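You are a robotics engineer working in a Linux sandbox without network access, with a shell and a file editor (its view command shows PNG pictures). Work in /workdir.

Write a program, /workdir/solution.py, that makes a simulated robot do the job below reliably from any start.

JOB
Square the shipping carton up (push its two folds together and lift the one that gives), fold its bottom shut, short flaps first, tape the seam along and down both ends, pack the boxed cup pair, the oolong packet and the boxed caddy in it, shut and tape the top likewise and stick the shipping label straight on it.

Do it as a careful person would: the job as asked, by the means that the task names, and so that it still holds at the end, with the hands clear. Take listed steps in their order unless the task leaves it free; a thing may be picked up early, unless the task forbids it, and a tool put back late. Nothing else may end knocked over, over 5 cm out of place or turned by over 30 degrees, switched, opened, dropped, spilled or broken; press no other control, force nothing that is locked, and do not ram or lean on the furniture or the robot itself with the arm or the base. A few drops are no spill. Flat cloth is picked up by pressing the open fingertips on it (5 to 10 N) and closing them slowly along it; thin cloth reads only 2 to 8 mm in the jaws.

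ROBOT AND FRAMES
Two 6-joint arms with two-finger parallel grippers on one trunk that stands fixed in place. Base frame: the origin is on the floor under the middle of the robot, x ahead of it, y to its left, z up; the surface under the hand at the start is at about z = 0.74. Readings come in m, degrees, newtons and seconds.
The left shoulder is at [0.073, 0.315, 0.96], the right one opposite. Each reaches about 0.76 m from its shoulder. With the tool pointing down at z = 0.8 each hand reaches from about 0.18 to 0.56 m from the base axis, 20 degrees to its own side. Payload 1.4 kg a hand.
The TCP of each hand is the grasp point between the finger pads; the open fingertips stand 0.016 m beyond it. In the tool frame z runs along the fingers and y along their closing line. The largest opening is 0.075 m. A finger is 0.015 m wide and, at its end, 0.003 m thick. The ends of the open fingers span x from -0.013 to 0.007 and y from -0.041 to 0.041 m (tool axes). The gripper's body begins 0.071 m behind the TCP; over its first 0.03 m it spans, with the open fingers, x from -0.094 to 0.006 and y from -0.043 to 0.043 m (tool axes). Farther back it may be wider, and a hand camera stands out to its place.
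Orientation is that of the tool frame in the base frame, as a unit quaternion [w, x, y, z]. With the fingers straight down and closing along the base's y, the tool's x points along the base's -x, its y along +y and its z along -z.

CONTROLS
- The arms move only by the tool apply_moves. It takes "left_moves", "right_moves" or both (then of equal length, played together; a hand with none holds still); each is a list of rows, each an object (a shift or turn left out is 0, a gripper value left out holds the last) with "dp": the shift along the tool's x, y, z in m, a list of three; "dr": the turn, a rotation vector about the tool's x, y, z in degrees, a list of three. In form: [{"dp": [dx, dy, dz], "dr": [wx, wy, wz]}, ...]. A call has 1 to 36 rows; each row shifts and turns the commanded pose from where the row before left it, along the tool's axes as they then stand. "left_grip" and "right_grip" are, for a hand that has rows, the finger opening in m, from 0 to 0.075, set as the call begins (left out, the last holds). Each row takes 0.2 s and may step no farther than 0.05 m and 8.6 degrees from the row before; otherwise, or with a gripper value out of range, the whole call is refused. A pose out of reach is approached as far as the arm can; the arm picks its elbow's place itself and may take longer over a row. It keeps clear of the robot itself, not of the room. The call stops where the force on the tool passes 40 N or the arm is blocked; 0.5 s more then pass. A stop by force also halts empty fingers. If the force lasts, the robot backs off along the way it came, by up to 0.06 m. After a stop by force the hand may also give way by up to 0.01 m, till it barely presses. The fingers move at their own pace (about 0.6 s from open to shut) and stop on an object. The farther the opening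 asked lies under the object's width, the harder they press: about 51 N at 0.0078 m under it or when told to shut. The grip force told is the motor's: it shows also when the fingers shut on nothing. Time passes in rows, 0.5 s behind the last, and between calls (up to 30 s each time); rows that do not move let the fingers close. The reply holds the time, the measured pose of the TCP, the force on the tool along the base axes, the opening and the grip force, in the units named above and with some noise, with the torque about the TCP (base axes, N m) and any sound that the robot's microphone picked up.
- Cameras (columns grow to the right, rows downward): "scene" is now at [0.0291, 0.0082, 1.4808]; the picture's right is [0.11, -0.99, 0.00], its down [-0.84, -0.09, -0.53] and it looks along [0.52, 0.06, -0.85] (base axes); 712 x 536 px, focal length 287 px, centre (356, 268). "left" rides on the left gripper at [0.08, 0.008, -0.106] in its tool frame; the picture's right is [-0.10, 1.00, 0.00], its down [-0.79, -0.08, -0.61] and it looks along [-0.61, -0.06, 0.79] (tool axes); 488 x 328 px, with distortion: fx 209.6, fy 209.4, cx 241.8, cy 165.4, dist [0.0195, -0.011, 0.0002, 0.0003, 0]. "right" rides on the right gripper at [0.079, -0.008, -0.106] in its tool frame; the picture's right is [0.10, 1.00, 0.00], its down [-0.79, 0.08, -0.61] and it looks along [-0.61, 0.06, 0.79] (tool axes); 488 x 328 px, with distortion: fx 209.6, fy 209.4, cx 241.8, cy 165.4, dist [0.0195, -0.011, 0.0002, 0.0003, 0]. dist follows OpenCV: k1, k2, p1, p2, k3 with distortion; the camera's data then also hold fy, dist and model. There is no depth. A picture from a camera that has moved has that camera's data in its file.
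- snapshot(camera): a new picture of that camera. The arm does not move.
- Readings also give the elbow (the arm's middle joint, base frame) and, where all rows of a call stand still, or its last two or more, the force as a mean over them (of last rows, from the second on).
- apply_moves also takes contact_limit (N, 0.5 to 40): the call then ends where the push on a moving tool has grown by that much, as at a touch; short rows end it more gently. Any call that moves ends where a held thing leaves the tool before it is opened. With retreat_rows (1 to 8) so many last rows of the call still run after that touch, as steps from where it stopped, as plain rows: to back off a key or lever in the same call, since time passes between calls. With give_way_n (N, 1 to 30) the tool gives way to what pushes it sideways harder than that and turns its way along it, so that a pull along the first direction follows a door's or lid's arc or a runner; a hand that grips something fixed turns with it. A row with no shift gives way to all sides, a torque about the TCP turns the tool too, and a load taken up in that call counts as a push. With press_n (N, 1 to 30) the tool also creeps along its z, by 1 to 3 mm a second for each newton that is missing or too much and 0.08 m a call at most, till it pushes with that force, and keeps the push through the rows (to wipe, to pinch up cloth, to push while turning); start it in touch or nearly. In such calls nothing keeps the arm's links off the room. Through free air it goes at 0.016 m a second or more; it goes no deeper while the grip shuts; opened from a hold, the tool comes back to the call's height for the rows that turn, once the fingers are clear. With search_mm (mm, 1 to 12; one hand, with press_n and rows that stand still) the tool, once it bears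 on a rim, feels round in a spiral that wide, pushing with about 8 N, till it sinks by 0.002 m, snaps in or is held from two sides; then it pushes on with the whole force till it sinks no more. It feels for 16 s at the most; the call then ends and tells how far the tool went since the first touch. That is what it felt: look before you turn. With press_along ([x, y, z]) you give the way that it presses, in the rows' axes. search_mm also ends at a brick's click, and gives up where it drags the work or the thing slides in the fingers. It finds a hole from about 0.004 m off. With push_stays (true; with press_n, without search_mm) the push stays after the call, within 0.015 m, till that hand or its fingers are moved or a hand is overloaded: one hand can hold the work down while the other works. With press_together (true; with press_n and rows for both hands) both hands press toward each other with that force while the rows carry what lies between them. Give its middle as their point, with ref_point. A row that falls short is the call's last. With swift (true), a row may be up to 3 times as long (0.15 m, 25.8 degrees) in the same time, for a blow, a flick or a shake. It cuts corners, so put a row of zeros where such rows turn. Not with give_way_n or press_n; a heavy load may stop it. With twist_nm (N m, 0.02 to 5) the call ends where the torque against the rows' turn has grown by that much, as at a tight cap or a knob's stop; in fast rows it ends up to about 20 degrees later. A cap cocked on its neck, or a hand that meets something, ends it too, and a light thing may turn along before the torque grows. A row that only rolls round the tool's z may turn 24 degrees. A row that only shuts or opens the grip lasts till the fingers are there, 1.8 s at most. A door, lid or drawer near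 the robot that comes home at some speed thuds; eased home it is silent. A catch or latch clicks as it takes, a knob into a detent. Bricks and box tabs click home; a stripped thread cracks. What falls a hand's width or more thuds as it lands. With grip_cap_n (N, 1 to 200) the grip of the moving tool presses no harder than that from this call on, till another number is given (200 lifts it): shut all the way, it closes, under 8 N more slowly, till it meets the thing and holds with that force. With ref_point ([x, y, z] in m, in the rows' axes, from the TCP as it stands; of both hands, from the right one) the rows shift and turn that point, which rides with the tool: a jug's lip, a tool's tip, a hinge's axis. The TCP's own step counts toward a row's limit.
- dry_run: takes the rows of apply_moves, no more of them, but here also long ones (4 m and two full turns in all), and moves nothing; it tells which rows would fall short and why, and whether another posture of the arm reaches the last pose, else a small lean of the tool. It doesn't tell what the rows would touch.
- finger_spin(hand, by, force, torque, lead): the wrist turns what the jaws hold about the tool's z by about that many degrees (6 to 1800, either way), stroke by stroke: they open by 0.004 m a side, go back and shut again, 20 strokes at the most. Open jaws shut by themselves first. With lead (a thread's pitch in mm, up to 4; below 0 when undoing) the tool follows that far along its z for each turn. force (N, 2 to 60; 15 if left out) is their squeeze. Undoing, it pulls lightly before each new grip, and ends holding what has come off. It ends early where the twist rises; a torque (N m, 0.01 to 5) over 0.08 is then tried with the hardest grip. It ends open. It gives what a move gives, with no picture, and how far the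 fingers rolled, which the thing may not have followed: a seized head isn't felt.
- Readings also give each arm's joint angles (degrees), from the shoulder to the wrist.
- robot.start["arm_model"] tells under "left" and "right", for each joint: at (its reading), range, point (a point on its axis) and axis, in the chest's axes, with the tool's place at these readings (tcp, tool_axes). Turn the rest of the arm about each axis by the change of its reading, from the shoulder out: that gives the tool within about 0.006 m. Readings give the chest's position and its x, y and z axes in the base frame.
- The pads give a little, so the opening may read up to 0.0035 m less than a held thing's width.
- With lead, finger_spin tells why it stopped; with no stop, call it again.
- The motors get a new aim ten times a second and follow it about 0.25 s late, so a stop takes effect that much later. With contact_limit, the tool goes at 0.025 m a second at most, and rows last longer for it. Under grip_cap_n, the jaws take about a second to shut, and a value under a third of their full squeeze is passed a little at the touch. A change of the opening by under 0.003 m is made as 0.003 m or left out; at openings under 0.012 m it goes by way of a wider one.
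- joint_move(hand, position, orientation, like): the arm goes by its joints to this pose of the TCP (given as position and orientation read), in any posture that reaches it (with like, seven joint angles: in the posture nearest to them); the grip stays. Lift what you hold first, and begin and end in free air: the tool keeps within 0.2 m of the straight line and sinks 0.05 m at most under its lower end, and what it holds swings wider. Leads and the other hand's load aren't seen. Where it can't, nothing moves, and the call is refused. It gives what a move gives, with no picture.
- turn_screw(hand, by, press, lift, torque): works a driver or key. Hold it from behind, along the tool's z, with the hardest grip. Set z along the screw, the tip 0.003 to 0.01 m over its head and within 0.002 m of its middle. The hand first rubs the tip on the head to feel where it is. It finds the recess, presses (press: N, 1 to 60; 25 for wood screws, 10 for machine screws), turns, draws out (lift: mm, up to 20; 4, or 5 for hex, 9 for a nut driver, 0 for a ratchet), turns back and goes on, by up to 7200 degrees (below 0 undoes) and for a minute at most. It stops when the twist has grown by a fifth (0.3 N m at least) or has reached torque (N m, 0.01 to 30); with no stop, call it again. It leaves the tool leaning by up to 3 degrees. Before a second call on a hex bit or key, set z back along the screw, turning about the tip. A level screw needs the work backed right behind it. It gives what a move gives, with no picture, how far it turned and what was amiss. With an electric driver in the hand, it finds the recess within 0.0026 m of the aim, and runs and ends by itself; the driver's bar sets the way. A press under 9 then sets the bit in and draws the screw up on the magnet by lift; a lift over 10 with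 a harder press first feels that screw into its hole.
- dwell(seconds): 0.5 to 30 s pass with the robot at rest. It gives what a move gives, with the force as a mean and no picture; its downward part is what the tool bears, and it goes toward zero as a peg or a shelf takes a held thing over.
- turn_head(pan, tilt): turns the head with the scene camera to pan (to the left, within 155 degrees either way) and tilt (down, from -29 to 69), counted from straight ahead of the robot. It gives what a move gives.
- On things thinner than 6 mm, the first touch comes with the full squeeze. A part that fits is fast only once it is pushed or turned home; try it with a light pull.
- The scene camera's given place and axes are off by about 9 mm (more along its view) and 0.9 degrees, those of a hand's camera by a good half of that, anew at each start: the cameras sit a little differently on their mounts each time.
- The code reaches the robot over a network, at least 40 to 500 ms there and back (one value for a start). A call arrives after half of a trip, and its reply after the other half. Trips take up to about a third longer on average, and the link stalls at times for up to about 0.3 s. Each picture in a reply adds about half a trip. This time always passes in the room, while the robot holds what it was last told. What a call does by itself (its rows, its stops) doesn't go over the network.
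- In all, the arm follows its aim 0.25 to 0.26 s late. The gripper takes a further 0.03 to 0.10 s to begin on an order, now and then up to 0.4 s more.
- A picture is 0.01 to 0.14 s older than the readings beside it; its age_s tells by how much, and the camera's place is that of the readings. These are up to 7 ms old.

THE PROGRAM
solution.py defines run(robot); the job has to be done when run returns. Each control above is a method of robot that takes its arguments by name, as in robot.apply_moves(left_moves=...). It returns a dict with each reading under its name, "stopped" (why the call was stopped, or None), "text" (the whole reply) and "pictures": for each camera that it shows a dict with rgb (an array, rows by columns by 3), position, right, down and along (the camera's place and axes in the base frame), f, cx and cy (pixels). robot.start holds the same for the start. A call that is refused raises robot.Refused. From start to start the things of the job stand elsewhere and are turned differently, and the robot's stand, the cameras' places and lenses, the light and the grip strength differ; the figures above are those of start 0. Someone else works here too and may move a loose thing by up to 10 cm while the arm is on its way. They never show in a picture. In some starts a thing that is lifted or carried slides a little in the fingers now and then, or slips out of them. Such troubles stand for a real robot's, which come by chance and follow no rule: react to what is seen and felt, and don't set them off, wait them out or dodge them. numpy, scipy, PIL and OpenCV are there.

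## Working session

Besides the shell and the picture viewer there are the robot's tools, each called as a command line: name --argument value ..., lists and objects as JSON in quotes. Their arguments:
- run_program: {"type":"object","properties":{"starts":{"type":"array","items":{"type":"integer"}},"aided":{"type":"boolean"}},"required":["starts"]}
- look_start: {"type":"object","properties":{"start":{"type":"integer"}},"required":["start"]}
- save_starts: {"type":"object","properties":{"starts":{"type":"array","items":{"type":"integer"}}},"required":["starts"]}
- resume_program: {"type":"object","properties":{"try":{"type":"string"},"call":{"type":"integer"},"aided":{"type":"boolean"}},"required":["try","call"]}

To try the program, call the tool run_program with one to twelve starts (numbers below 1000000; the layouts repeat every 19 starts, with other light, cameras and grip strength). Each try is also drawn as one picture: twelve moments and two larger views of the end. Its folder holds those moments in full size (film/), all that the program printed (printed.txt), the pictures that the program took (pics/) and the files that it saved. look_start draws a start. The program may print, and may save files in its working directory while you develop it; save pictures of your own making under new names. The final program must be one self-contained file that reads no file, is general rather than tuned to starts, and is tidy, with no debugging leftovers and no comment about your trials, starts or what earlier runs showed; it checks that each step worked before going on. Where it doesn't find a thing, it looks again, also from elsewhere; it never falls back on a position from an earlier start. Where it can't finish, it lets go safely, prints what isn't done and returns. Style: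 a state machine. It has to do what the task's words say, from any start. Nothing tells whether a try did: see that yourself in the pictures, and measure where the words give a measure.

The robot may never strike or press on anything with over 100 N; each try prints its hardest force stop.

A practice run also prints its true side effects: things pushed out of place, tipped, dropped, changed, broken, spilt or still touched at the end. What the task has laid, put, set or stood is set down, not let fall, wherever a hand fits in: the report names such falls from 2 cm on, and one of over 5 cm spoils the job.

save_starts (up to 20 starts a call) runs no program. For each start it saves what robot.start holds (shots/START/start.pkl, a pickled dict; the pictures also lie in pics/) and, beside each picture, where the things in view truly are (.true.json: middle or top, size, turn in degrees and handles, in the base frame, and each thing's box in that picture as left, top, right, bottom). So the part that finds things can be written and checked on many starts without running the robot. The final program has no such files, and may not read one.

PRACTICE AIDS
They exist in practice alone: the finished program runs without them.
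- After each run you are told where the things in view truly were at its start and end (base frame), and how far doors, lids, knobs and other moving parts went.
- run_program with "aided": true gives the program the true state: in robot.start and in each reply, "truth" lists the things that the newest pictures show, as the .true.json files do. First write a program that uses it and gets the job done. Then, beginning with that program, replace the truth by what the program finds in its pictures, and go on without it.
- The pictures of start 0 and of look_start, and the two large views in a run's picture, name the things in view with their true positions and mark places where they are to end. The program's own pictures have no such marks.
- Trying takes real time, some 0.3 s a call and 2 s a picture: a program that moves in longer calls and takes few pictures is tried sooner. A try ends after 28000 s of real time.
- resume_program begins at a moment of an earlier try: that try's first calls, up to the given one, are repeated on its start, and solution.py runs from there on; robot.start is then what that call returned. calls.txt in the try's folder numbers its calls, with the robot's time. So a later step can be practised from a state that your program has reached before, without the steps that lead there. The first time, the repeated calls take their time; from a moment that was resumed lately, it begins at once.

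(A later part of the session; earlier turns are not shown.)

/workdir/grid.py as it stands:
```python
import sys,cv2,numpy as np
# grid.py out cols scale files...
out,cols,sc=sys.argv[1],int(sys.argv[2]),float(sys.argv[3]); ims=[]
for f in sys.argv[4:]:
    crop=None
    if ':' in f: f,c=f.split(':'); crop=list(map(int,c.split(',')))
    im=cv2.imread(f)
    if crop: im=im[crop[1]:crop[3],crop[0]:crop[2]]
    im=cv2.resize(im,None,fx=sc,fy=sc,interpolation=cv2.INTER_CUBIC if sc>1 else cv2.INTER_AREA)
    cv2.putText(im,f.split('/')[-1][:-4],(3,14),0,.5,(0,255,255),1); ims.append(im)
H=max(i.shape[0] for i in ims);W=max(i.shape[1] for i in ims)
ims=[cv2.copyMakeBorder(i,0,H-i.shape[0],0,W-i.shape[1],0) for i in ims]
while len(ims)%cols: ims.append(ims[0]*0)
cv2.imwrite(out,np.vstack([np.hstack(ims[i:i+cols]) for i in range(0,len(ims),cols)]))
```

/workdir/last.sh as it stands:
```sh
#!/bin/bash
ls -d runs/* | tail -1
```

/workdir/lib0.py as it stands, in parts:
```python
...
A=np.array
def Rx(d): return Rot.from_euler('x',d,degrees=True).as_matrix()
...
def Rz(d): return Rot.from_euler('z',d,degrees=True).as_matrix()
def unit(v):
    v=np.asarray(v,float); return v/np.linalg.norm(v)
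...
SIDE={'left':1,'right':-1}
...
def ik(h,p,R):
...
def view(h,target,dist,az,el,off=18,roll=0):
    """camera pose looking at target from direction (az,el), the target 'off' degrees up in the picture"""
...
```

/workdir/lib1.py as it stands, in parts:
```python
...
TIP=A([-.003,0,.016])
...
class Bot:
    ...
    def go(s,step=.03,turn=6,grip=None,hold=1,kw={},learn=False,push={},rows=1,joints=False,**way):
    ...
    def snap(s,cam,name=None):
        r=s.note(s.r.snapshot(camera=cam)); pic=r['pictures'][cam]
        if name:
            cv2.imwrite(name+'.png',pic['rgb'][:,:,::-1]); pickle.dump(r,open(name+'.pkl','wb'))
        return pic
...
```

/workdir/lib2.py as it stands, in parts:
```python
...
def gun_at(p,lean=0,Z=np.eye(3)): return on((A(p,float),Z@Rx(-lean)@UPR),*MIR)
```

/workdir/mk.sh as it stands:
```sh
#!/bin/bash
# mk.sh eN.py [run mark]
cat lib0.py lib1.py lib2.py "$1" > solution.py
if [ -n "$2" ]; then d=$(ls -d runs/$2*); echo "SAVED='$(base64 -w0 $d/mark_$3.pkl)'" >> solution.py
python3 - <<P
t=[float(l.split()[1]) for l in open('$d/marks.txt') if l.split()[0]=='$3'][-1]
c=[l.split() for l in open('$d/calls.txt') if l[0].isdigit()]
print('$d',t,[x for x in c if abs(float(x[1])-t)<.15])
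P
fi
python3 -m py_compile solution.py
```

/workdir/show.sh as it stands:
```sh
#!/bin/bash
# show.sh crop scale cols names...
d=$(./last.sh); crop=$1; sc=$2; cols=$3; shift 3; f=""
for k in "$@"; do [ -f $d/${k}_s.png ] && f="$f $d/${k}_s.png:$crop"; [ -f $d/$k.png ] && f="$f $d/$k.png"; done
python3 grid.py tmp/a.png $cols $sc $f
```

```bash
cd /workdir && d=$(./last.sh); cut -c1-260 $d/log.txt | sed "s/'size.*058\],//" | head -50; ./show.sh 250,150,570,370 1 3 v0 v1 v2 v3 v4 a b
```

```text
t47.8 r [ 0.4564 -0.1339  0.9614] e [0 0 2] [ 0.4 -0.3 -0.6] F [ 0.5 -0.3 -2.3] w 0.0217
    red tape gun {'centre': [0.454, -0.151, 0.908],  'yaw': 13.0, 'tilt': 93, 'foot_top_z': [0.752, 1.064], 'handles': [[0.448, -0.135, 1.001]]}
    red tape gun {'centre': [0.454, -0.151, 0.908],  'yaw': 13.0, 'tilt': 93, 'foot_top_z': [0.752, 1.064], 'handles': [[0.448, -0.135, 1.001]]}
t53.7 r [ 0.4542 -0.1349  0.9537] e [-2 -1 -5] [-0.4  0.5 -0.6] F [ 1.4 -0.4  1.4] w 0.0217
t55.9 r [ 0.4553 -0.1002  0.9548] e [-1 -7 -4] [-0.1  0.7 -1.6] F [-1.1 -2.1  2.5] w 0.0217
    red tape gun {'centre': [0.452, -0.118, 0.903],  'handles': [[0.448, -0.101, 0.997]]}
    red tape gun {'centre': [0.452, -0.118, 0.903],  'handles': [[0.448, -0.101, 0.997]]}
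  >> right hand out of reach, approached as far as the arm can: row 6 (row 6: the arm would meet the other arm; short by 0.004 m and 0.0 degrees)
t58.8 r [ 0.4562 -0.0673  0.9562] e [0 0 0] [0. 0. 0.] F [-2.4 -3.4  2.1] w 0.0217
    red tape gun {'centre': [0.453, -0.085, 0.904],  'yaw': 11.0, 'tilt': 93, 'foot_top_z': [0.748, 1.06], 'handles': [[0.449, -0.069, 0.998]]}
    red tape gun {'centre': [0.453, -0.085, 0.904],  'yaw': 11.0, 'tilt': 93, 'foot_top_z': [0.748, 1.06], 'handles': [[0.449, -0.069, 0.998]]}
   CARTON a front c [0.451, 0.109, 0.745] yaw -90.0 tilt 2 |in [0.408, 0.107, 0.817] -90.0 | bbf=0 btf=0 bw=178 fbf=0 ftf=0 lbf=0 ltf=0 lw=2 rbf=0
MARK a 59.7
  >> right hand out of reach, approached as far as the arm can: row 11 (row 11: the arm would meet the other arm; short by 0.008 m and 1.0 degrees)
t62.7 r [ 0.4504 -0.0177  0.9612] e [0 0 0] [0. 0. 0.] F [-2.2 -4.1 -4.1] w 0.0217
    red tape gun {'centre': [0.444, -0.036, 0.908],  'yaw': -97.0, 'tilt': 90, 'foot_top_z': [0.752, 1.065], 'handles': [[0.445, -0.014, 1.001]]}
    red tape gun {'centre': [0.444, -0.036, 0.908],  'yaw': -97.0, 'tilt': 90, 'foot_top_z': [0.752, 1.065], 'handles': [[0.445, -0.014, 1.001]]}
   CARTON b front c [0.451, 0.109, 0.742] yaw -90.0 tilt 0 |in [0.408, 0.109, 0.813] -90.0 | bbf=0 btf=0 bw=178 fbf=0 ftf=0 lbf=0 ltf=0 lw=2 rbf=0
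['shipping carton', 'boxed cup pair', 'shipping carton inside', 'oolong packet', 'boxed caddy', 'shipping label', 'red tape gun', 'shipping carton front bottom flap', 'shipping carton left bottom flap', 'shipping carton back bottom flap', 'shipping carton left
```

View /workdir/tmp/a.png

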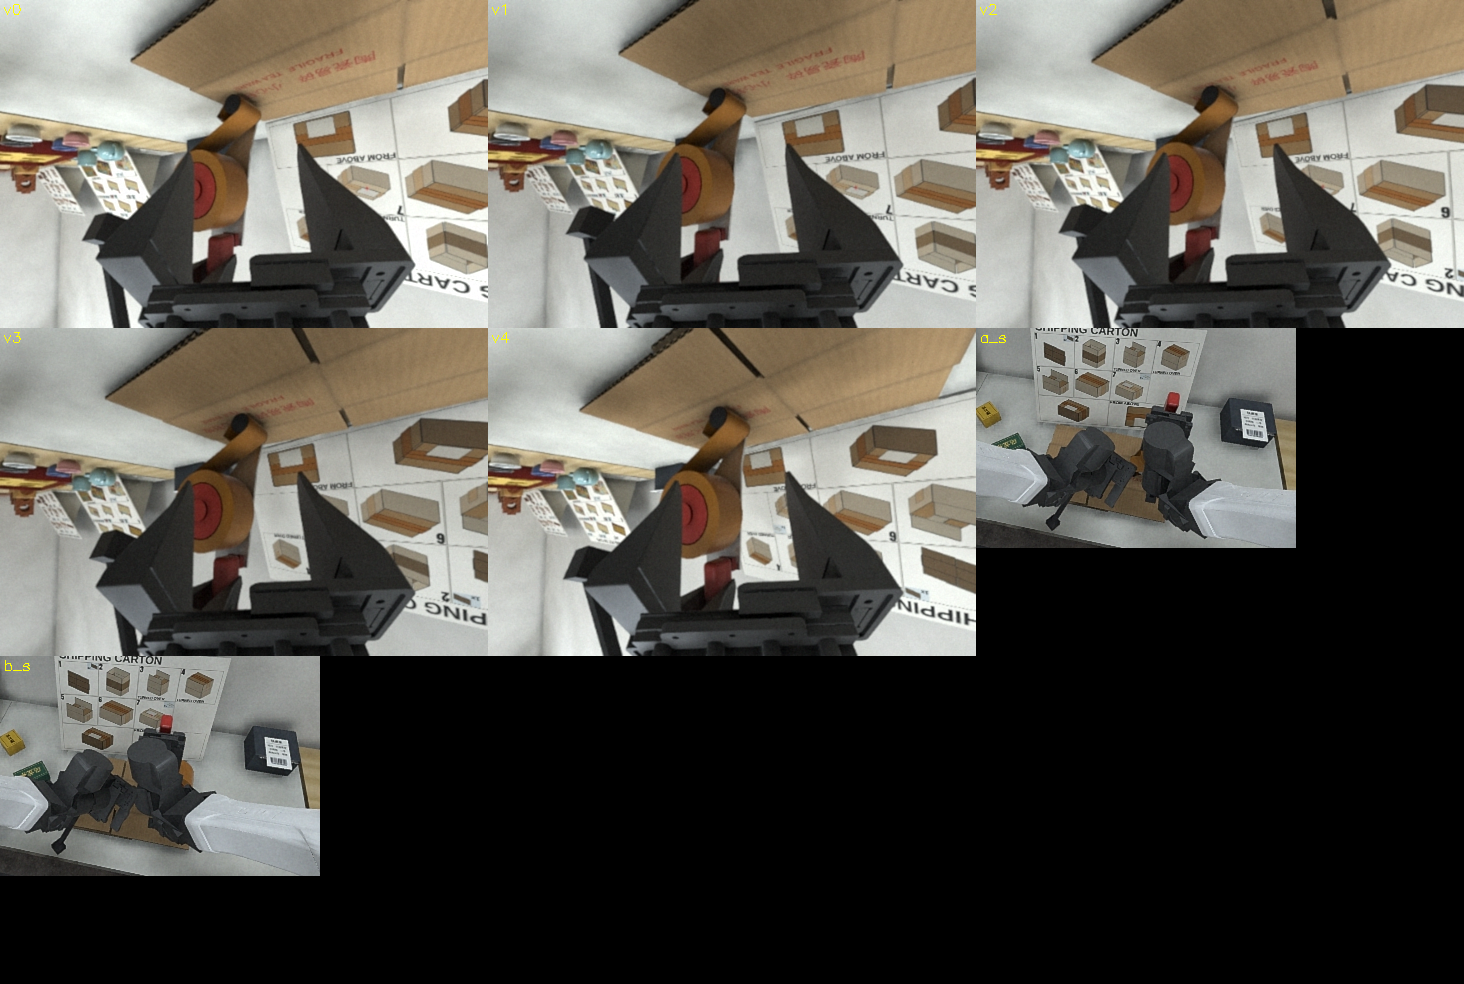

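```bash
cd /workdir && d=$(./last.sh); c=170,60,310,170; e=runs/004_start17; python3 grid.py tmp/a.png 3 3.4 $d/v0.png:$c $d/v2.png:$c $d/v4.png:$c $e/v0.png:200,170,340,280 $e/v2.png:10,80,150,190 $e/v3.png:10,60,150,170; ls runs/003_start17/pics runs/005*/ runs/006*/
```

```text
runs/003_start17/pics:
000_left.json
000_left.png
000_right.json
000_right.png
000_scene.json
000_scene.png
003_right.json
003_right.png
006_right.json
006_right.png
008_right.json
008_right.png
011_right.json
011_right.png
013_right.json
013_right.png
015_right.json
015_right.png
018_right.json
018_right.png
020_right.json
020_right.png
023_scene.json
023_scene.png
025_scene.json
025_scene.png

runs/005_start17/:
calls.txt
film
film.png
pics
printed.txt
s0.pkl
s0.png
solution.py
v0.pkl
v0.png
v1.pkl
v1.png
v2.pkl
v2.png
v3.pkl
v3.png
v4.pkl
v4.png
v5.pkl
v5.png

runs/006_start17/:
a_l.pkl
a_l.png
a_r.pkl
a_r.png
a_s.pkl
a_s.png
b_l.pkl
b_l.png
b_r.pkl
b_r.png
b_s.pkl
b_s.png
c_l.pkl
c_l.png
c_r.pkl
c_r.png
c_s.pkl
c_s.png
calls.txt
film
film.png
pics
printed.txt
solution.py
```

View /workdir/tmp/a.png

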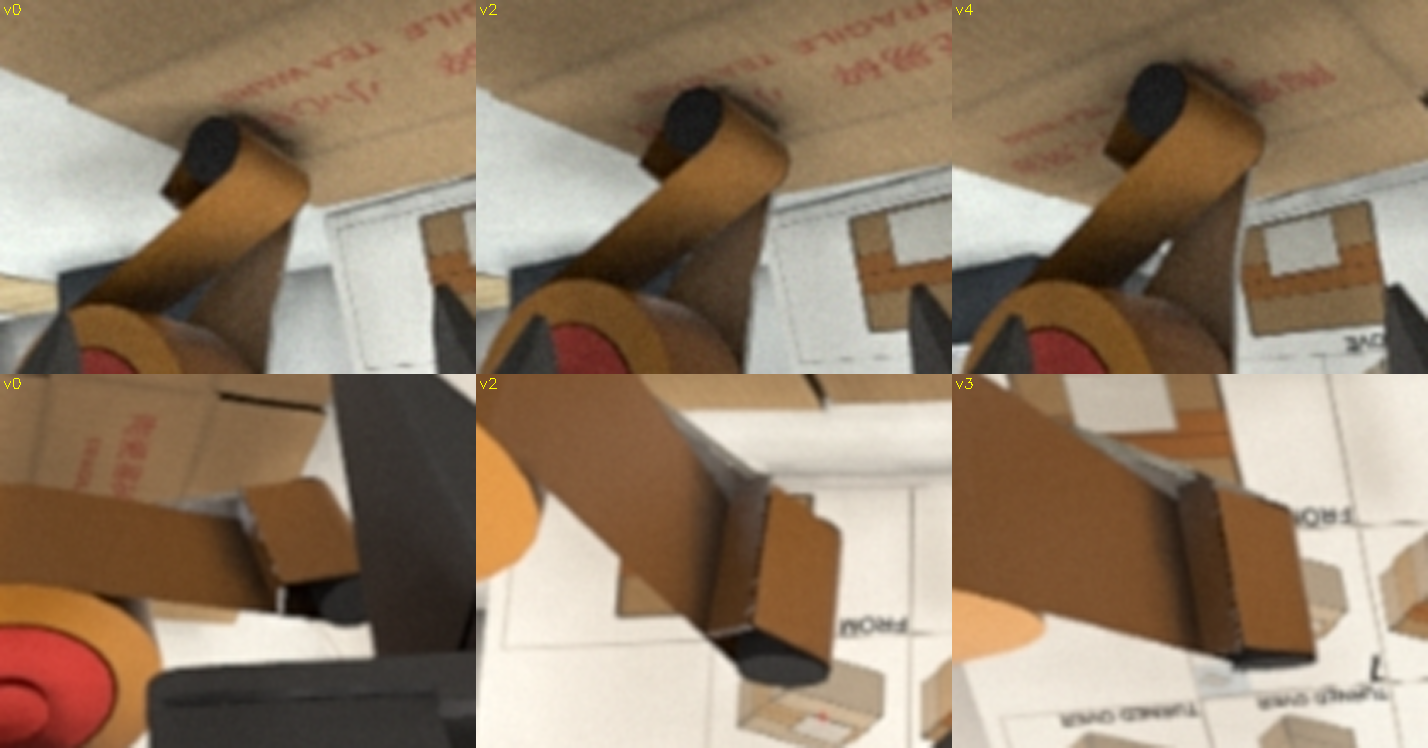

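```bash
cd /workdir && cat > e17.py <<'E'
def run(robot):
    b=Bot(robot)
    X=.45; y0=-.09
    b.go(joints=True,left=view('left',[X,0,.77],.33,115,25,20,0))
    k=0
    for F,lean in((10,0),(20,0),(10,-30),(10,25)):
        b.go(right=gun_at([X,y0,.79],lean),push={'right':[0,0,4.5]})
        b.go(step=.01,right=gun_at([X,y0,.762],lean))
        b.go(rows=3,hold=5,right=(None,None),push={'right':[0,0,4.5-F]})
        b.go(step=.006,right=gun_at([X,y0+.05,.762],lean)); b.snap('left','u%d'%k)
        b.go(step=.006,right=gun_at([X,y0+.05,.79],lean),push={'right':[0,0,4.5]}); b.snap('left','v%d'%k); k+=1
E
./mk.sh e17.py 022 a
```

```text
runs/022_start2 46.2 [['28', '46.2', 's', 'apply_moves'], ['29', '46.2', 's', 'snapshot']]
```

resume_program --try "022_start2" --call 29 --aided true

```text
start 2: the program ran to its end; ended at 90 s after 29 calls; force stops 0; side effects: pc gun is still touched; picture: runs/024_start2/film.png
truly, at the start (base frame, m): shipping carton middle [0.451, 0.109, 0.742], turned -90.0 degrees; boxed cup pair middle [0.312, 0.384, 0.759], turned -35.0 degrees; shipping carton inside top [0.408, 0.109, 0.813], turned -90.0 degrees; oolong packet middle [0.453, 0.318, 0.757], turned 132.0 degrees; boxed caddy middle [0.554, 0.417, 0.76], turned -129.0 degrees; shipping label middle [0.628, -0.335, 0.815], turned -90.0 degrees; shipping carton back bottom flap middle [0.366, -0.03, 0.751], turned to 0.0 degrees (shut 90.0, open 0.0); millstone lid middle [0.345, 0.51, 0.752], turned 90.0 degrees; shipping carton back wall middle [0.45, -0.031, 0.751], turned to 178.0 degrees (shut 90.0, open 0.0); shipping carton front bottom flap middle [0.367, 0.109, 0.742], turned to 0.0 degrees (shut 90.0, open 0.0); millstone bowl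 middle [0.475, 0.524, 0.771], turned -30.0 degrees; shipping carton left bottom flap middle [0.371, 0.14, 0.748], turned to 0.0 degrees (shut 90.0, open 0.0); shipping carton left wall middle [0.451, 0.139, 0.748], turned to 2.0 degrees (shut 90.0, open 0.0); infuser basket middle [0.335, 0.6, 0.758], turned 90.0 degrees; shipping carton back top flap middle [0.534, -0.031, 0.751], turned to 0.0 degrees (shut 90.0, open 0.0); shipping carton left top flap middle [0.531, 0.139, 0.748], turned to 0.0 degrees (shut 90.0, open 0.0)
truly, at the end (base frame, m): boxed cup pair middle [0.312, 0.384, 0.759], turned -35.0 degrees; shipping carton inside top [0.408, 0.109, 0.813], turned -90.0 degrees; oolong packet middle [0.453, 0.318, 0.757], turned 132.0 degrees; shipping label middle [0.628, -0.335, 0.815], turned -90.0 degrees; red tape gun middle [0.448, -0.03, 0.931], turned -86.0 degrees; shipping carton left bottom flap middle [0.371, 0.14, 0.748], turned to 0.0 degrees (shut 90.0, open 0.0); shipping carton front bottom flap middle [0.367, 0.11, 0.742], turned to -0.0 degrees (shut 90.0, open 0.0); shipping carton left wall middle [0.451, 0.139, 0.748], turned to 2.0 degrees (shut 90.0, open 0.0); shipping carton left top flap middle [0.531, 0.139, 0.748], turned to 0.0 degrees (shut 90.0, open 0.0); shipping carton front top flap middle [0.534, 0.109, 0.742], turned to -0.0 degrees (shut 90.0, open 0.0); shipping carton back wall middle [0.45, -0.031, 0.751], turned to 178.0 degrees (shut 90.0, open 0.0); shipping carton back bottom flap middle [0.366, -0.03, 0.751], turned to 0.0 degrees (shut 90.0, open 0.0); shipping carton back top flap middle [0.534, -0.031, 0.751], turned to 0.0 degrees (shut 90.0, open 0.0); carton leaflet middle [0.656, 0.065, 0.886], turned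 -84.0 degrees; millstone lid middle [0.345, 0.51, 0.752], turned 90.0 degrees; millstone bowl middle [0.475, 0.524, 0.771], turned -30.0 degrees
truly, parts that move: shipping carton back bottom flap turns from 90 (shut) to 0 (open) degrees: 0 at the start, 0 to 0 on the way, 0 at the end; shipping carton back wall turns from 90 (shut) to 0 (open) degrees: 178 at the start, 178 to 178 on the way, 178 at the end; shipping carton front bottom flap turns from 90 (shut) to 0 (open) degrees: 0 at the start, 0 to 0 on the way, -0 at the end; shipping carton left bottom flap turns from 90 (shut) to 0 (open) degrees: 0 at the start, 0 to 0 on the way, 0 at the end; shipping carton left wall turns from 90 (shut) to 0 (open) degrees: 2 at the start, 2 to 2 on the way, 2 at the end; shipping carton back top flap turns from 90 (shut) to 0 (open) degrees: 0 at the start, 0 to 0 on the way, 0 at the end; shipping carton left top flap turns from 90 (shut) to 0 (open) degrees: 0 at the start, 0 to 0 on the way, 0 at the end; shipping carton front top flap turns from 90 (shut) to 0 (open) degrees: 0 at the start, 0 to 0 on the way, -0 at the end
```

```bash
cd /workdir && d=$(./last.sh); cut -c1-260 $d/log.txt | sed "s/'size.*058\],//" | head -50; c=160,40,340,190; python3 grid.py tmp/a.png 4 2 $d/u{0,1,2,3}.png:$c $d/v{0,1,2,3}.png:$c
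```

```text
t49.6 l [0.3766 0.1519 0.8916] e [-3  1 -5] [0.7 1.4 0.2] F [-2.2  0.9 -0.2] w 0.0749
t50.6 r [ 0.458  -0.1245  0.9895] e [ 2 -1  2] [ 0.6 -0.4 -0.4] F [ 0.3 -0.5 -2.7] w 0.0217
t52.0 r [ 0.4569 -0.1254  0.9618] e [ 1 -2  3] [ 0.5 -0.3 -0.6] F [ 0.4 -0.6 -2.2] w 0.0217
t54.1 r [ 0.4546 -0.1284  0.9524] e [-1 -5 -7] [ 0.2  0.7 -1.6] F [-0.7 -1.6  6.8] w 0.0217
t56.7 r [ 0.4572 -0.081   0.9547] e [ 1 -8 -4] [-0.   0.6 -2. ] F [-1.3 -3.   6.3] w 0.0217
t58.6 r [ 0.4557 -0.0783  0.9889] e [ 0 -5  2] [ 1.5 -0.5 -1.8] F [ 0.7 -0.7 -6. ] w 0.0217
t59.9 r [ 0.4575 -0.126   0.9921] e [ 2 -3  5] [ 0.7 -0.7 -1. ] F [ 3.1  2.2 -4. ] w 0.0217
t61.2 r [ 0.4571 -0.1242  0.9613] e [ 1 -1  2] [ 0.5 -0.3 -0.2] F [-1.2  0.2 -2.2] w 0.0217
  >> stopped in row 11 (right hand): the arm was blocked; the commanded pose is now the measured one
t64.5 r [ 0.455  -0.1275  0.9535] e [0 0 0] [0. 0. 0.] F [ 0.1 -1.2  2.3] w 0.0217
t67.3 r [ 0.4557 -0.0776  0.9557] e [ 0 -4 -3] [ 0.3 -0.2 -1.6] F [-2.  -3.6  1.6] w 0.0217
t69.1 r [ 0.455  -0.0763  0.9821] e [-1 -3 -5] [ 0.2  0.1 -1.3] F [-0.1 -0.1 -5.8] w 0.0217
t71.2 r [ 0.4532 -0.2225  0.9343] e [ -3  -5 -10] [-2.3  1.5 -0.4] F [-0.1 -0.1 -2.6] w 0.0217
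t72.6 r [ 0.455  -0.2202  0.9131] e [-1 -3 -3] [-0.9  0.3  0. ] F [ 1.   0.5 -1.5] w 0.0217
t74.7 r [ 0.4502 -0.222   0.9005] e [ -6  -4 -15] [ 2.7  3.2 -1.2] F [-0.2 -0.9  5.1] w 0.0217
t77.3 r [ 0.4514 -0.1722  0.9022] e [ -5  -5 -14] [ 2.7  2.6 -1.4] F [-2.7 -3.   5. ] w 0.0217
t79.2 r [ 0.4549 -0.1702  0.9427] e [-1 -3 -1] [ 0.   0.4 -0.7] F [ 0.1 -0.7 -6. ] w 0.0217
t82.2 r [ 0.4537 -0.0367  0.9763] e [-2  0 -6] [ 1.2  0.1 -0.1] F [-2.3 -2.8 -4.2] w 0.0217
t83.6 r [ 0.4546 -0.0364  0.9534] e [-1  1 -1] [ 1.1 -0.3 -0.4] F [ 0.1  0.2 -1.5] w 0.0217
t85.8 r [ 0.453  -0.0396  0.9472] e [-3 -2 -8] [-2.7  0.6  0.2] F [1.5 1.2 8.6] w 0.0217
t88.3 r [ 0.4493 -0.0108  0.9362] e [ -7 -24 -19] [-10.    3.4  -2.3] F [ 1.  -3.4  8.7] w 0.0217
t90.2 r [0.454  0.0083 0.9738] e [-2 -5 -9] [ 0.4  0.3 -1.5] F [-0.1 -0.3 -6.1] w 0.0217
```

View /workdir/tmp/a.png

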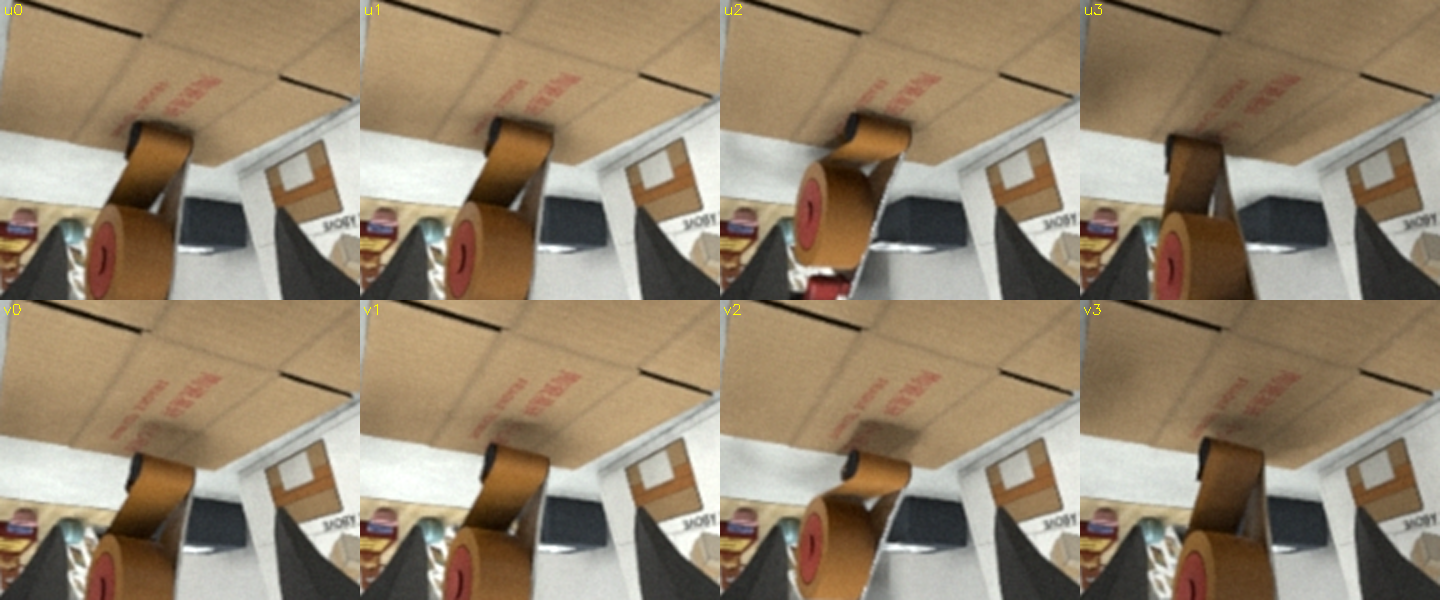

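```bash
cd /workdir && cat e12.py e13.py e14.py; for r in 017 018 019; do echo $r; grep CARTON runs/${r}_start2/log.txt | cut -c1-170; done
```

```text
def run(robot):
    b=Bot(robot)
    C=A([.43,.022,.903]); Z=Rz(-5)
    def at(h,a,r=.06,s=45,t=0,off=.003):
        sg=SIDE[h]; a=math.radians(a)
        p=C+Z@[0,sg*(.102-r*math.sin(a)+off*math.cos(a)),r*math.cos(a)+off*math.sin(a)]
        return tip(p,Z@Ry(-t)@Rx(-sg*s)@Rz(-sg*90)@DOWN)
    RL=Rz(-2)@Rx(-48)@Rz(-90)@DOWN; P=A([.360,.098,.972])
    b.go(joints=True,grip={'left':.04},left=[b.rel('left',[0,.02,.1]),(P-RL[:,2]*.06,RL)],right=[b.rel('right',[0,-.02,.1]),at('right',-25,s=45)]); b.settle(*HANDS)
    b.go(step=.012,left=(P,RL)); b.go(rows=4,left=(None,None),grip={'left':0}); b.carton('a')
    b.mark('a')
    S=lambda a: np.interp(a,[0,90,135,170],[45,25,5,-10])
    b.quiet=True
    for top,wait in((45,0),(90,0),(90,15),(115,0),(140,0),(170,0)):
        up=[at('right',a,s=S(a)) for a in np.linspace(0,top,7)]
        b.go(step=.012,right=up); b.show('right'); b.carton('d%d'%top)
        if wait: robot.dwell(seconds=wait)
        b.go(step=.02,right=up[::-1]); b.carton()
    b.mark('b')
def run(robot):
    b=Bot(robot)
    C=A([.43,.022,.903]); Z=Rz(-5)
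    S=lambda a: np.interp(a,[0,90,135,170],[50,42,8,-10])
    at=lambda h,a,**k: short_at(C,Z,h,a,**{'s':S(a),**k})
    b.go(joints=True,**{h:[b.rel(h,[0,SIDE[h]*.02,.1]),at(h,-25)] for h in HANDS}); b.settle(*HANDS); b.carton('a')
    b.go(step=.012,**{h:[at(h,a) for a in (-10,10,30,50)] for h in HANDS},push={'left':[0,-2,0],'right':[0,2,0]}); b.carton('b')
    b.go(step=.012,**{h:[at(h,a) for a in (70,90)] for h in HANDS},push={'left':[0,0,-2],'right':[0,0,-2]}); b.carton('c')
    for h,o in(('right','left'),('left','right')):
        b.go(step=.012,**{h:[at(h,a) for a in (105,120,135)],o:at(o,90,s=52,r=.055)}); b.carton('d'+h)
        b.go(step=.012,**{h:[at(h,a) for a in (120,105,90)]}); b.carton()
    b.go(step=.02,**{h:[at(h,a) for a in (60,30)] for h in HANDS},push={'left':[0,0,0],'right':[0,0,0]}); b.carton('e')
    b.mark('a')
    C2,yaw,sk=true_box(b); log(C2,yaw,sk); Z=Rz(yaw); C=C2+[0,0,.903]+Z@[0,.07*math.radians(sk),0]
    lg=lambda h,a,**k: long_at(C,Z,h,a,**k)
    up=lambda P,dz: (P[0]+[0,0,dz],P[1])
    b.go(**{h:[b.rel(h,[0,0,.03]),up(lg(h,-15,y=.06),.04),lg(h,-15)] for h in HANDS}); b.settle(*HANDS); b.carton('f')
    for aa,f in(((0,15),(2,0)),((30,45),(2,-1)),((60,75),(1,-2)),((90,),(0,-3))):
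        b.go(step=.012,**{h:[lg(h,a) for a in aa] for h in HANDS},push={h:[SIDE[h]*f[0],0,f[1]] for h in HANDS}); b.carton('g%d'%aa[-1])
    b.mark('b')
def run(robot):
    b=Bot(robot); b.quiet=True
    C=A([.434,.025,.903]); Z=Rz(-5)
    S=lambda a: np.interp(a,[0,90,135,170],[50,42,8,-10])
    at=lambda h,a,**k: short_at(C,Z,h,a,**{'s':S(a),**k})
    for h,o,wait in(('right','left',10),('left','right',30),('right','left',30)):
        b.go(step=.012,**{k:[at(k,a) for a in (60,90)] for k in HANDS},push={'left':[0,0,-2],'right':[0,0,-2]})
        b.go(step=.012,**{h:[at(h,a) for a in (105,120,133)],o:at(o,90,s=52,r=.055)}); robot.dwell(seconds=wait); b.carton('d'+h)
        b.go(step=.012,**{h:[at(h,a) for a in (120,105,90)]})
        b.go(step=.02,**{h:[at(h,a) for a in (60,45)] for h in HANDS},push={'left':[0,0,0],'right':[0,0,0]}); b.carton('e')
    robot.dwell(seconds=20); b.carton()
    b.quiet=False
    b.mark('a')
    C2,yaw,sk=true_box(b); log(C2,yaw,sk); Z=Rz(yaw); C=C2+[0,0,.903]+Z@[0,.07*math.radians(sk),0]
    lg=lambda h,a,**k: long_at(C,Z,h,a,**{'y':0.0,'s':58,'r':.058,**k})
    up=lambda P,dz: (P[0]+[0,0,dz],P[1])
    b.go(**{h:[b.rel(h,[0,0,.03]),up(lg(h,-15,y=.06),.04),lg(h,-15)] for h in HANDS}); b.settle(*HANDS); b.carton('f')
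    for aa,f in(((0,15),(2,0)),((30,45),(2,-1)),((60,75),(1,-2)),((90,),(0,-3))):
        b.go(step=.012,**{h:[lg(h,a) for a in aa] for h in HANDS},push={h:[SIDE[h]*f[0],0,f[1]] for h in HANDS}); b.carton('g%d'%aa[-1])
    b.mark('b')
017
   CARTON a front c [0.358, 0.029, 0.859] yaw -92.0 tilt 90 |in [0.43, 0.027, 0.901] -92.0 | bbf=0 bw=93 fbf=0 ftf=0 lbf=0 ltf=1 lw=86 rbf=0 rtf=0 rw=86
   CARTON b front c [0.372, 0.037, 0.859] yaw -92.0 tilt 90 |in [0.443, 0.034, 0.901] -92.0 | bbf=-2 btf=5 bw=98 fbf=-3 ftf=0 lbf=40 ltf=1 lw=81 rbf=34 rtf=0 rw=81
   CARTON c front c [0.384, 0.028, 0.859] yaw -92.0 tilt 91 |in [0.457, 0.025, 0.9] -92.0 | bbf=-4 btf=15 bw=94 fbf=-3 ftf=-1 lbf=63 ltf=1 lw=85 rbf=65 rtf=0 rw=85
   CARTON d105 front c [0.387, 0.027, 0.859] yaw -92.0 tilt 91 |in [0.46, 0.024, 0.899] -92.0 | bbf=-3 btf=17 bw=94 fbf=-3 ftf=-2 lbf=66 ltf=1 lw=85 rbf=67 rtf=0 rw=85
   CARTON d120 front c [0.39, 0.027, 0.859] yaw -92.0 tilt 92 |in [0.462, 0.024, 0.899] -92.0 | bbf=-3 btf=19 bw=93 fbf=-5 ftf=-3 lbf=75 ltf=1 lw=86 rbf=71 rtf=0 rw=86
   CARTON d135 front c [0.39, 0.026, 0.859] yaw -93.0 tilt 91 |in [0.463, 0.023, 0.899] -93.0 | bbf=-1 btf=19 bw=92 fbf=-7 ftf=-3 lbf=85 ltf=1 lw=87 rbf=83 rtf=0 rw=87
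   CARTON d150 front c [0.384, 0.027, 0.859] yaw -92.0 tilt 91 |in [0.456, 0.024, 0.9] -92.0 | bbf=-1 bw=92 fbf=-4 ftf=0 lbf=111 ltf=1 lw=87 rbf=82 rtf=0 rw=87
   CARTON e front c [0.37, 0.035, 0.859] yaw -94.0 tilt 90 |in [0.441, 0.029, 0.901] -94.0 | bbf=-1 bw=92 fbf=-1 ftf=1 lbf=57 ltf=1 lw=87 rbf=43 rtf=0 rw=87
   CARTON f front c [0.37, 0.035, 0.859] yaw -94.0 tilt 90 |in [0.441, 0.029, 0.901] -94.0 | bbf=-1 bw=92 fbf=-1 ftf=1 lbf=57 ltf=1 lw=87 rbf=43 rtf=0 rw=87
018
   CARTON a front c [0.359, 0.029, 0.859] yaw -92.0 tilt 90 |in [0.43, 0.027, 0.901] -92.0 | bbf=0 bw=93 fbf=0 ftf=0 lbf=0 ltf=1 lw=86 rbf=0 rtf=0 rw=86
   CARTON d45 front c [0.359, 0.029, 0.859] yaw -92.0 tilt 90 |in [0.431, 0.026, 0.901] -92.0 | bbf=0 bw=73 fbf=0 ftf=0 lbf=0 ltf=1 lw=106 rbf=8 rtf=0 rw=106
   CARTON None front c [0.359, 0.029, 0.859] yaw -92.0 tilt 90 |in [0.431, 0.026, 0.901] -92.0 | bbf=0 bw=86 fbf=0 ftf=0 lbf=0 ltf=1 lw=93 rbf=1 rtf=0 rw=93
   CARTON d90 front c [0.359, 0.029, 0.859] yaw -92.0 tilt 90 |in [0.431, 0.026, 0.901] -92.0 | bbf=0 btf=0 bw=87 fbf=0 ftf=0 lbf=0 ltf=1 lw=92 rbf=82 rtf=0 rw=92
   CARTON None front c [0.359, 0.029, 0.859] yaw -92.0 tilt 90 |in [0.431, 0.026, 0.901] -92.0 | bbf=0 bw=87 fbf=0 ftf=0 lbf=0 ltf=1 lw=92 rbf=41 rtf=0 rw=92
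   CARTON d90 front c [0.359, 0.029, 0.859] yaw -92.0 tilt 90 |in [0.431, 0.026, 0.901] -92.0 | bbf=0 btf=0 bw=87 fbf=0 ftf=0 lbf=0 ltf=1 lw=92 rbf=84 rtf=0 rw=92
   CARTON None front c [0.359, 0.029, 0.859] yaw -92.0 tilt 90 |in [0.431, 0.026, 0.901] -92.0 | bbf=0 bw=87 fbf=0 ftf=0 lbf=0 ltf=1 lw=92 rbf=49 rtf=0 rw=92
   CARTON d115 front c [0.359, 0.029, 0.859] yaw -92.0 tilt 90 |in [0.431, 0.026, 0.901] -92.0 | bbf=0 btf=0 bw=87 fbf=0 ftf=0 lbf=0 ltf=1 lw=92 rbf=114 rtf=0 rw=92
   CARTON None front c [0.359, 0.029, 0.859] yaw -92.0 tilt 90 |in [0.431, 0.026, 0.901] -92.0 | bbf=0 bw=87 fbf=0 ftf=0 lbf=0 ltf=1 lw=92 rbf=60 rtf=0 rw=92
   CARTON d140 front c [0.359, 0.029, 0.859] yaw -92.0 tilt 90 | bbf=0 btf=0 bw=93 fbf=0 ftf=0 lbf=0 ltf=1 lw=86 rbf=133 rtf=0 rw=86
   CARTON None front c [0.359, 0.028, 0.859] yaw -92.0 tilt 90 |in [0.431, 0.025, 0.901] -92.0 | bbf=0 bw=92 fbf=0 ftf=0 lbf=0 ltf=1 lw=87 rbf=71 rtf=0 rw=87
   CARTON d170 front c [0.355, 0.023, 0.859] yaw -94.0 tilt 90 | bbf=0 btf=0 bw=94 fbf=0 ftf=0 lbf=0 ltf=1 lw=85 rbf=142 rtf=0 rw=85
   CARTON None front c [0.355, 0.023, 0.859] yaw -93.0 tilt 90 |in [0.427, 0.019, 0.901] -93.0 | bbf=0 bw=92 fbf=0 ftf=0 lbf=0 ltf=1 lw=87 rbf=90 rtf=0 rw=87
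019
   CARTON a front c [0.358, 0.029, 0.859] yaw -92.0 tilt 90 |in [0.43, 0.027, 0.901] -92.0 | bbf=0 btf=0 bw=93 fbf=0 lbf=0 ltf=1 lw=86 rbf=0 rtf=0 rw=86
   CARTON b front c [0.36, 0.033, 0.859] yaw -92.0 tilt 90 |in [0.432, 0.031, 0.901] -92.0 | bbf=-1 btf=1 bw=95 fbf=-1 lbf=41 ltf=1 lw=84 rbf=44 rtf=0 rw=84
   CARTON c front c [0.362, 0.032, 0.859] yaw -93.0 tilt 90 |in [0.434, 0.028, 0.901] -93.0 | bbf=-1 btf=2 bw=92 fbf=-1 ftf=0 lbf=92 ltf=1 lw=87 rbf=96 rtf=0 rw=87
   CARTON dright front c [0.362, 0.032, 0.859] yaw -93.0 tilt 90 | bbf=-1 btf=1 bw=92 fbf=-1 ftf=0 lbf=95 ltf=1 lw=87 rbf=135 rtf=0 rw=87
   CARTON None front c [0.361, 0.029, 0.859] yaw -92.0 tilt 90 |in [0.433, 0.026, 0.901] -92.0 | bbf=-1 btf=1 bw=92 fbf=-1 ftf=0 lbf=95 ltf=1 lw=87 rbf=105 rtf=0 rw=87
   CARTON dleft front c [0.361, 0.029, 0.859] yaw -92.0 tilt 90 |in [0.433, 0.026, 0.901] -92.0 | bbf=-1 btf=1 bw=92 fbf=-1 ftf=0 lbf=130 ltf=1 lw=87 rbf=106 rtf=0 rw=87
   CARTON None front c [0.362, 0.03, 0.859] yaw -92.0 tilt 90 |in [0.433, 0.027, 0.901] -92.0 | bbf=-1 btf=1 bw=92 fbf=-1 ftf=0 lbf=100 ltf=1 lw=87 rbf=106 rtf=0 rw=87
   CARTON e front c [0.362, 0.031, 0.859] yaw -93.0 tilt 90 |in [0.434, 0.028, 0.901] -93.0 | bbf=-1 bw=92 fbf=-1 ftf=0 lbf=68 ltf=1 lw=87 rbf=71 rtf=0 rw=87
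   CARTON None front c [0.362, 0.031, 0.859] yaw -93.0 tilt 90 |in [0.434, 0.028, 0.901] -93.0 | bbf=-1 bw=92 fbf=-1 ftf=0 lbf=68 ltf=1 lw=87 rbf=71 rtf=0 rw=87
   CARTON f front c [0.362, 0.031, 0.859] yaw -93.0 tilt 90 |in [0.434, 0.028, 0.901] -93.0 | bbf=0 btf=1 bw=92 fbf=-1 ftf=0 lbf=68 lw=87 rbf=71 rw=87
   CARTON g15 front c [0.367, 0.048, 0.859] yaw -109.0 tilt 90 |in [0.435, 0.024, 0.901] -109.0 | bbf=4 btf=0 bw=88 fbf=4 ftf=0 lbf=68 lw=91 rbf=71 rtf=0 rw=91
   CARTON g45 front c [0.372, 0.049, 0.859] yaw -112.0 tilt 90 |in [0.438, 0.023, 0.901] -112.0 | bbf=7 btf=0 bw=90 fbf=8 ftf=0 lbf=68 ltf=1 lw=90 rbf=71 rw=90
   CARTON g75 front c [0.377, 0.048, 0.859] yaw -113.0 tilt 90 |in [0.443, 0.02, 0.901] -113.0 | bbf=7 btf=3 bw=89 fbf=8 ftf=-3 lbf=68 ltf=1 lw=90 rbf=71 rw=90
   CARTON g90 front c [0.386, 0.051, 0.859] yaw -115.0 tilt 90 |in [0.451, 0.02, 0.901] -115.0 | bbf=8 btf=5 bw=90 fbf=8 ftf=-4 lbf=69 ltf=1 lw=90 rbf=71 rw=90
```

```bash
cd /workdir && grep CARTON runs/020_start2/log.txt | cut -c1-170; python3 - <<'E'
import pickle,cv2,numpy as np,glob
print(glob.glob('/workdir/runs/005_start17/*.png'))
E
d=runs/005_start17; python3 grid.py tmp/a.png 3 1.0 $d/v{0,1,2,3,4,5}.png
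```

```text
   CARTON dright front c [0.362, 0.032, 0.859] yaw -93.0 tilt 90 |in [0.434, 0.029, 0.901] -93.0 | bbf=-1 btf=1 bw=92 fbf=-1 ftf=0 lbf=102 ltf=1 lw=87 rbf=133 rtf=0 rw=87
   CARTON e front c [0.362, 0.031, 0.859] yaw -93.0 tilt 90 |in [0.434, 0.027, 0.901] -93.0 | bbf=-1 bw=92 fbf=-1 ftf=0 lbf=68 ltf=1 lw=87 rbf=78 rtf=0 rw=87
   CARTON dleft front c [0.363, 0.031, 0.859] yaw -93.0 tilt 90 |in [0.434, 0.028, 0.901] -93.0 | bbf=-1 btf=1 bw=92 fbf=-1 ftf=0 lbf=131 ltf=1 lw=87 rbf=107 rtf=0 rw=87
   CARTON e front c [0.363, 0.032, 0.859] yaw -93.0 tilt 90 |in [0.435, 0.028, 0.901] -93.0 | bbf=-1 bw=92 fbf=-1 ftf=0 lbf=78 ltf=1 lw=87 rbf=78 rtf=0 rw=87
   CARTON dright front c [0.364, 0.033, 0.859] yaw -93.0 tilt 90 | bbf=-1 btf=1 bw=92 fbf=-1 ftf=0 lbf=104 ltf=1 lw=87 rbf=134 rtf=0 rw=87
   CARTON e front c [0.364, 0.03, 0.859] yaw -93.0 tilt 90 |in [0.435, 0.026, 0.901] -93.0 | bbf=-1 bw=92 fbf=-1 ftf=0 lbf=78 ltf=1 lw=87 rbf=80 rtf=0 rw=87
   CARTON None front c [0.364, 0.03, 0.859] yaw -93.0 tilt 90 |in [0.435, 0.026, 0.901] -93.0 | bbf=-1 bw=92 fbf=-1 ftf=0 lbf=78 ltf=1 lw=87 rbf=80 rtf=0 rw=87
   CARTON None front c [0.364, 0.03, 0.859] yaw -93.0 tilt 90 |in [0.435, 0.026, 0.901] -93.0 | bbf=-1 bw=92 fbf=-1 ftf=0 lbf=78 ltf=1 lw=87 rbf=80 rtf=0 rw=87
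   CARTON f front c [0.363, 0.03, 0.859] yaw -93.0 tilt 90 |in [0.435, 0.026, 0.901] -93.0 | bbf=0 btf=0 bw=92 fbf=0 ftf=0 lbf=78 ltf=1 lw=87 rbf=80 rw=87
   CARTON g15 front c [0.364, 0.036, 0.859] yaw -106.0 tilt 90 |in [0.434, 0.017, 0.901] -106.0 | bbf=9 btf=0 bw=89 fbf=10 ftf=0 lbf=78 lw=91 rbf=80 rw=91
   CARTON g45 front c [0.369, 0.034, 0.859] yaw -107.0 tilt 90 |in [0.438, 0.013, 0.901] -107.0 | bbf=17 btf=0 bw=90 fbf=16 ftf=-1 lbf=79 lw=89 rbf=80 rw=89
   CARTON g75 front c [0.377, 0.032, 0.858] yaw -107.0 tilt 90 | bbf=18 btf=7 bw=90 fbf=18 ftf=-8 lbf=80 ltf=1 lw=89 rbf=80 rw=89
   CARTON g90 front c [0.386, 0.031, 0.858] yaw -108.0 tilt 90 | bbf=19 bw=90 fbf=20 ftf=-11 lbf=80 ltf=1 lw=89 rbf=80 rtf=0 rw=89
['/workdir/runs/005_start17/s0.png', '/workdir/runs/005_start17/v0.png', '/workdir/runs/005_start17/v1.png', '/workdir/runs/005_start17/v2.png', '/workdir/runs/005_start17/v5.png', '/workdir/runs/005_start17/v3.png', '/workdir/runs/005_start17/v4.png', '/workdir/runs/005_start17/film.png']
```

View /workdir/tmp/a.png

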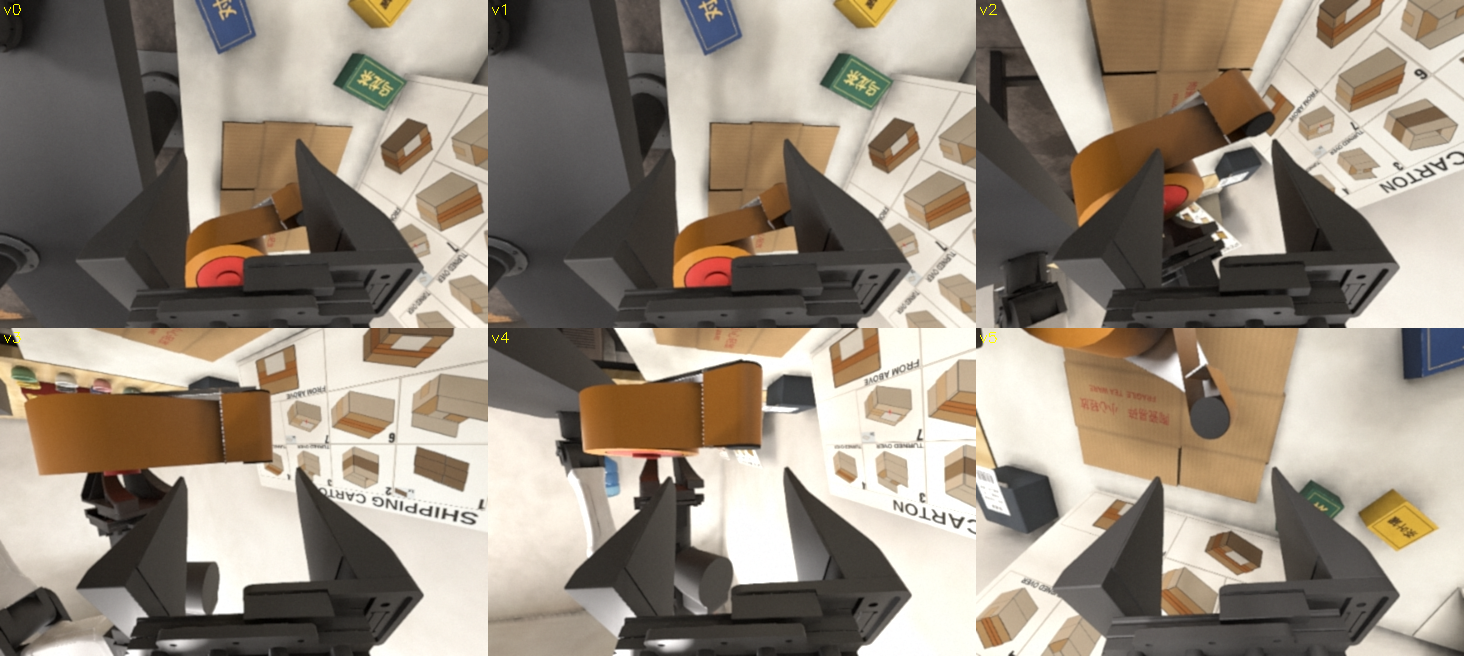

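```bash
cd /workdir && cat >> lib2.py <<'E'
def end_R(h,rho,dl=18,fw=8):
    """tool pointing in along the seam, dl down, fw forward; camera down, rolled rho toward the robot"""
    sg=SIDE[h]; z=Rz(sg*fw)@Rx(sg*dl)@A([0,-sg,0.]); c=A([-math.sin(math.radians(rho)),0,-math.cos(math.radians(rho))])
    x=unit(c-z*(c@z)); return np.column_stack([x,np.cross(z,x),z])
def q_at(C,Z,h,p,rho,w,back=.03,**k):
    """the lower finger's straight edge, 'back' behind its tip, at p=(v,|u|,height)"""
    R=end_R(h,rho,**k); n=-np.sign(R[2,1])
    return tip(C+Z@[p[0],SIDE[h]*p[1],p[2]],Z@R,A([.006,n*(w/2+.003+.2*back),.016-back]))
E
python3 - <<'E'
exec(open('/workdir/lib0.py').read()); TIP=A([-.003,0,.016])
def tip(p,R,t=TIP): return (A(p,float)-R@t,R)
exec(open('/workdir/lib2.py').read())
for C in ([.32,0,.903],[.43,0,.903],[.48,0,.903],[.32,0,.8355],[.48,0,.8355]):
  for fw in (0,10):
    print(C,fw,*[(np.round(q).astype(int),round(m)) for q,m in [ik('left',*q_at(A(C),np.eye(3),'left',(-.04*np.sign(r),.1,0),r,.06,fw=fw)) for r in (65,30,-30,-65)]])
print(end_R('left',30),end_R('right',30))
E
```

```text
[0.32, 0, 0.903] 0 (array([ 16,   0, 144,  -5,  24,  19]), 22) (array([ 19, -10, 152,  -8,  26, -10]), 23) (array([ 14,  11, 129,   4,  22, -83]), 20) (array([  15,    4,  139,   -2,   23, -115]), 3)
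[0.32, 0, 0.903] 10 (array([ 17,  -6, 154, -23,  32,  32]), 21) (array([ 22, -15, 160, -24,  37,   4]), 15) (array([ 15,   6, 139, -18,  30, -65]), 28) (array([ 18,   0, 149, -24,  33, -99]), 19)
[0.43, 0, 0.903] 0 (array([ 11,  22, 115,  12,  21,   9]), 19) (array([ 13,  14, 125,   6,  22, -22]), 20) (array([ 10,  32,  97,  22,  21, -91]), 19) (array([  11,   26,  109,   15,   21, -124]), -6)
[0.43, 0, 0.903] 10 (array([ 12,  16, 128, -12,  28,  26]), 26) (array([ 15,   9, 136, -17,  30,  -4]), 28) (array([ 11,  26, 111,  -4,  27, -71]), 25) (array([  13,   20,  122,  -12,   29, -105]), 13)
[0.48, 0, 0.903] 0 (array([ 10,  31, 100,  20,  21,   6]), 19) (array([ 11,  23, 111,  14,  21, -26]), 19) (array([  9,  43,  78,  33,  20, -94]), 18) (array([  10,   36,   93,   24,   20, -127]), -9)
[0.48, 0, 0.903] 10 (array([ 10,  25, 114,  -6,  27,  23]), 25) (array([ 13,  18, 123, -11,  29,  -7]), 27) (array([ 10,  35,  95,   4,  26, -73]), 24) (array([  11,   29,  108,   -5,   27, -107]), 11)
[0.32, 0, 0.8355] 0 (array([ 16,  16, 150, -26,  24,  19]), 22) (array([ 19,   9, 159, -33,  26, -10]), 16) (array([ 14,  23, 134, -13,  22, -83]), 20) (array([  15,   19,  144,  -21,   23, -115]), 3)
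[0.32, 0, 0.8355] 10 (array([ 17,  14, 159, -48,  32,  32]), 16) (array([ 22,   9, 166, -54,  37,   4]), 9) (array([ 15,  20, 144, -37,  30, -65]), 28) (array([ 18,  18, 153, -47,  33, -99]), 19)
[0.48, 0, 0.8355] 0 (array([ 10,  40, 104,   8,  21,   6]), 19) (array([ 11,  33, 116,   1,  21, -26]), 19) (array([  9,  49,  83,  21,  20, -94]), 18) (array([  10,   43,   97,   12,   20, -127]), -9)
[0.48, 0, 0.8355] 10 (array([ 10,  35, 118, -19,  27,  23]), 25) (array([ 13,  29, 127, -26,  29,  -7]), 27) (array([ 10,  43,  99,  -8,  26, -73]), 24) (array([  11,   39,  111,  -18,   27, -107]), 11)
[[-0.5377  0.8327  0.1324]
 [ 0.1937  0.2748 -0.9418]
 [-0.8206 -0.4808 -0.309 ]] [[-0.5377 -0.8327  0.1324]
 [-0.1937  0.2748  0.9418]
 [-0.8206  0.4808 -0.309 ]]
```

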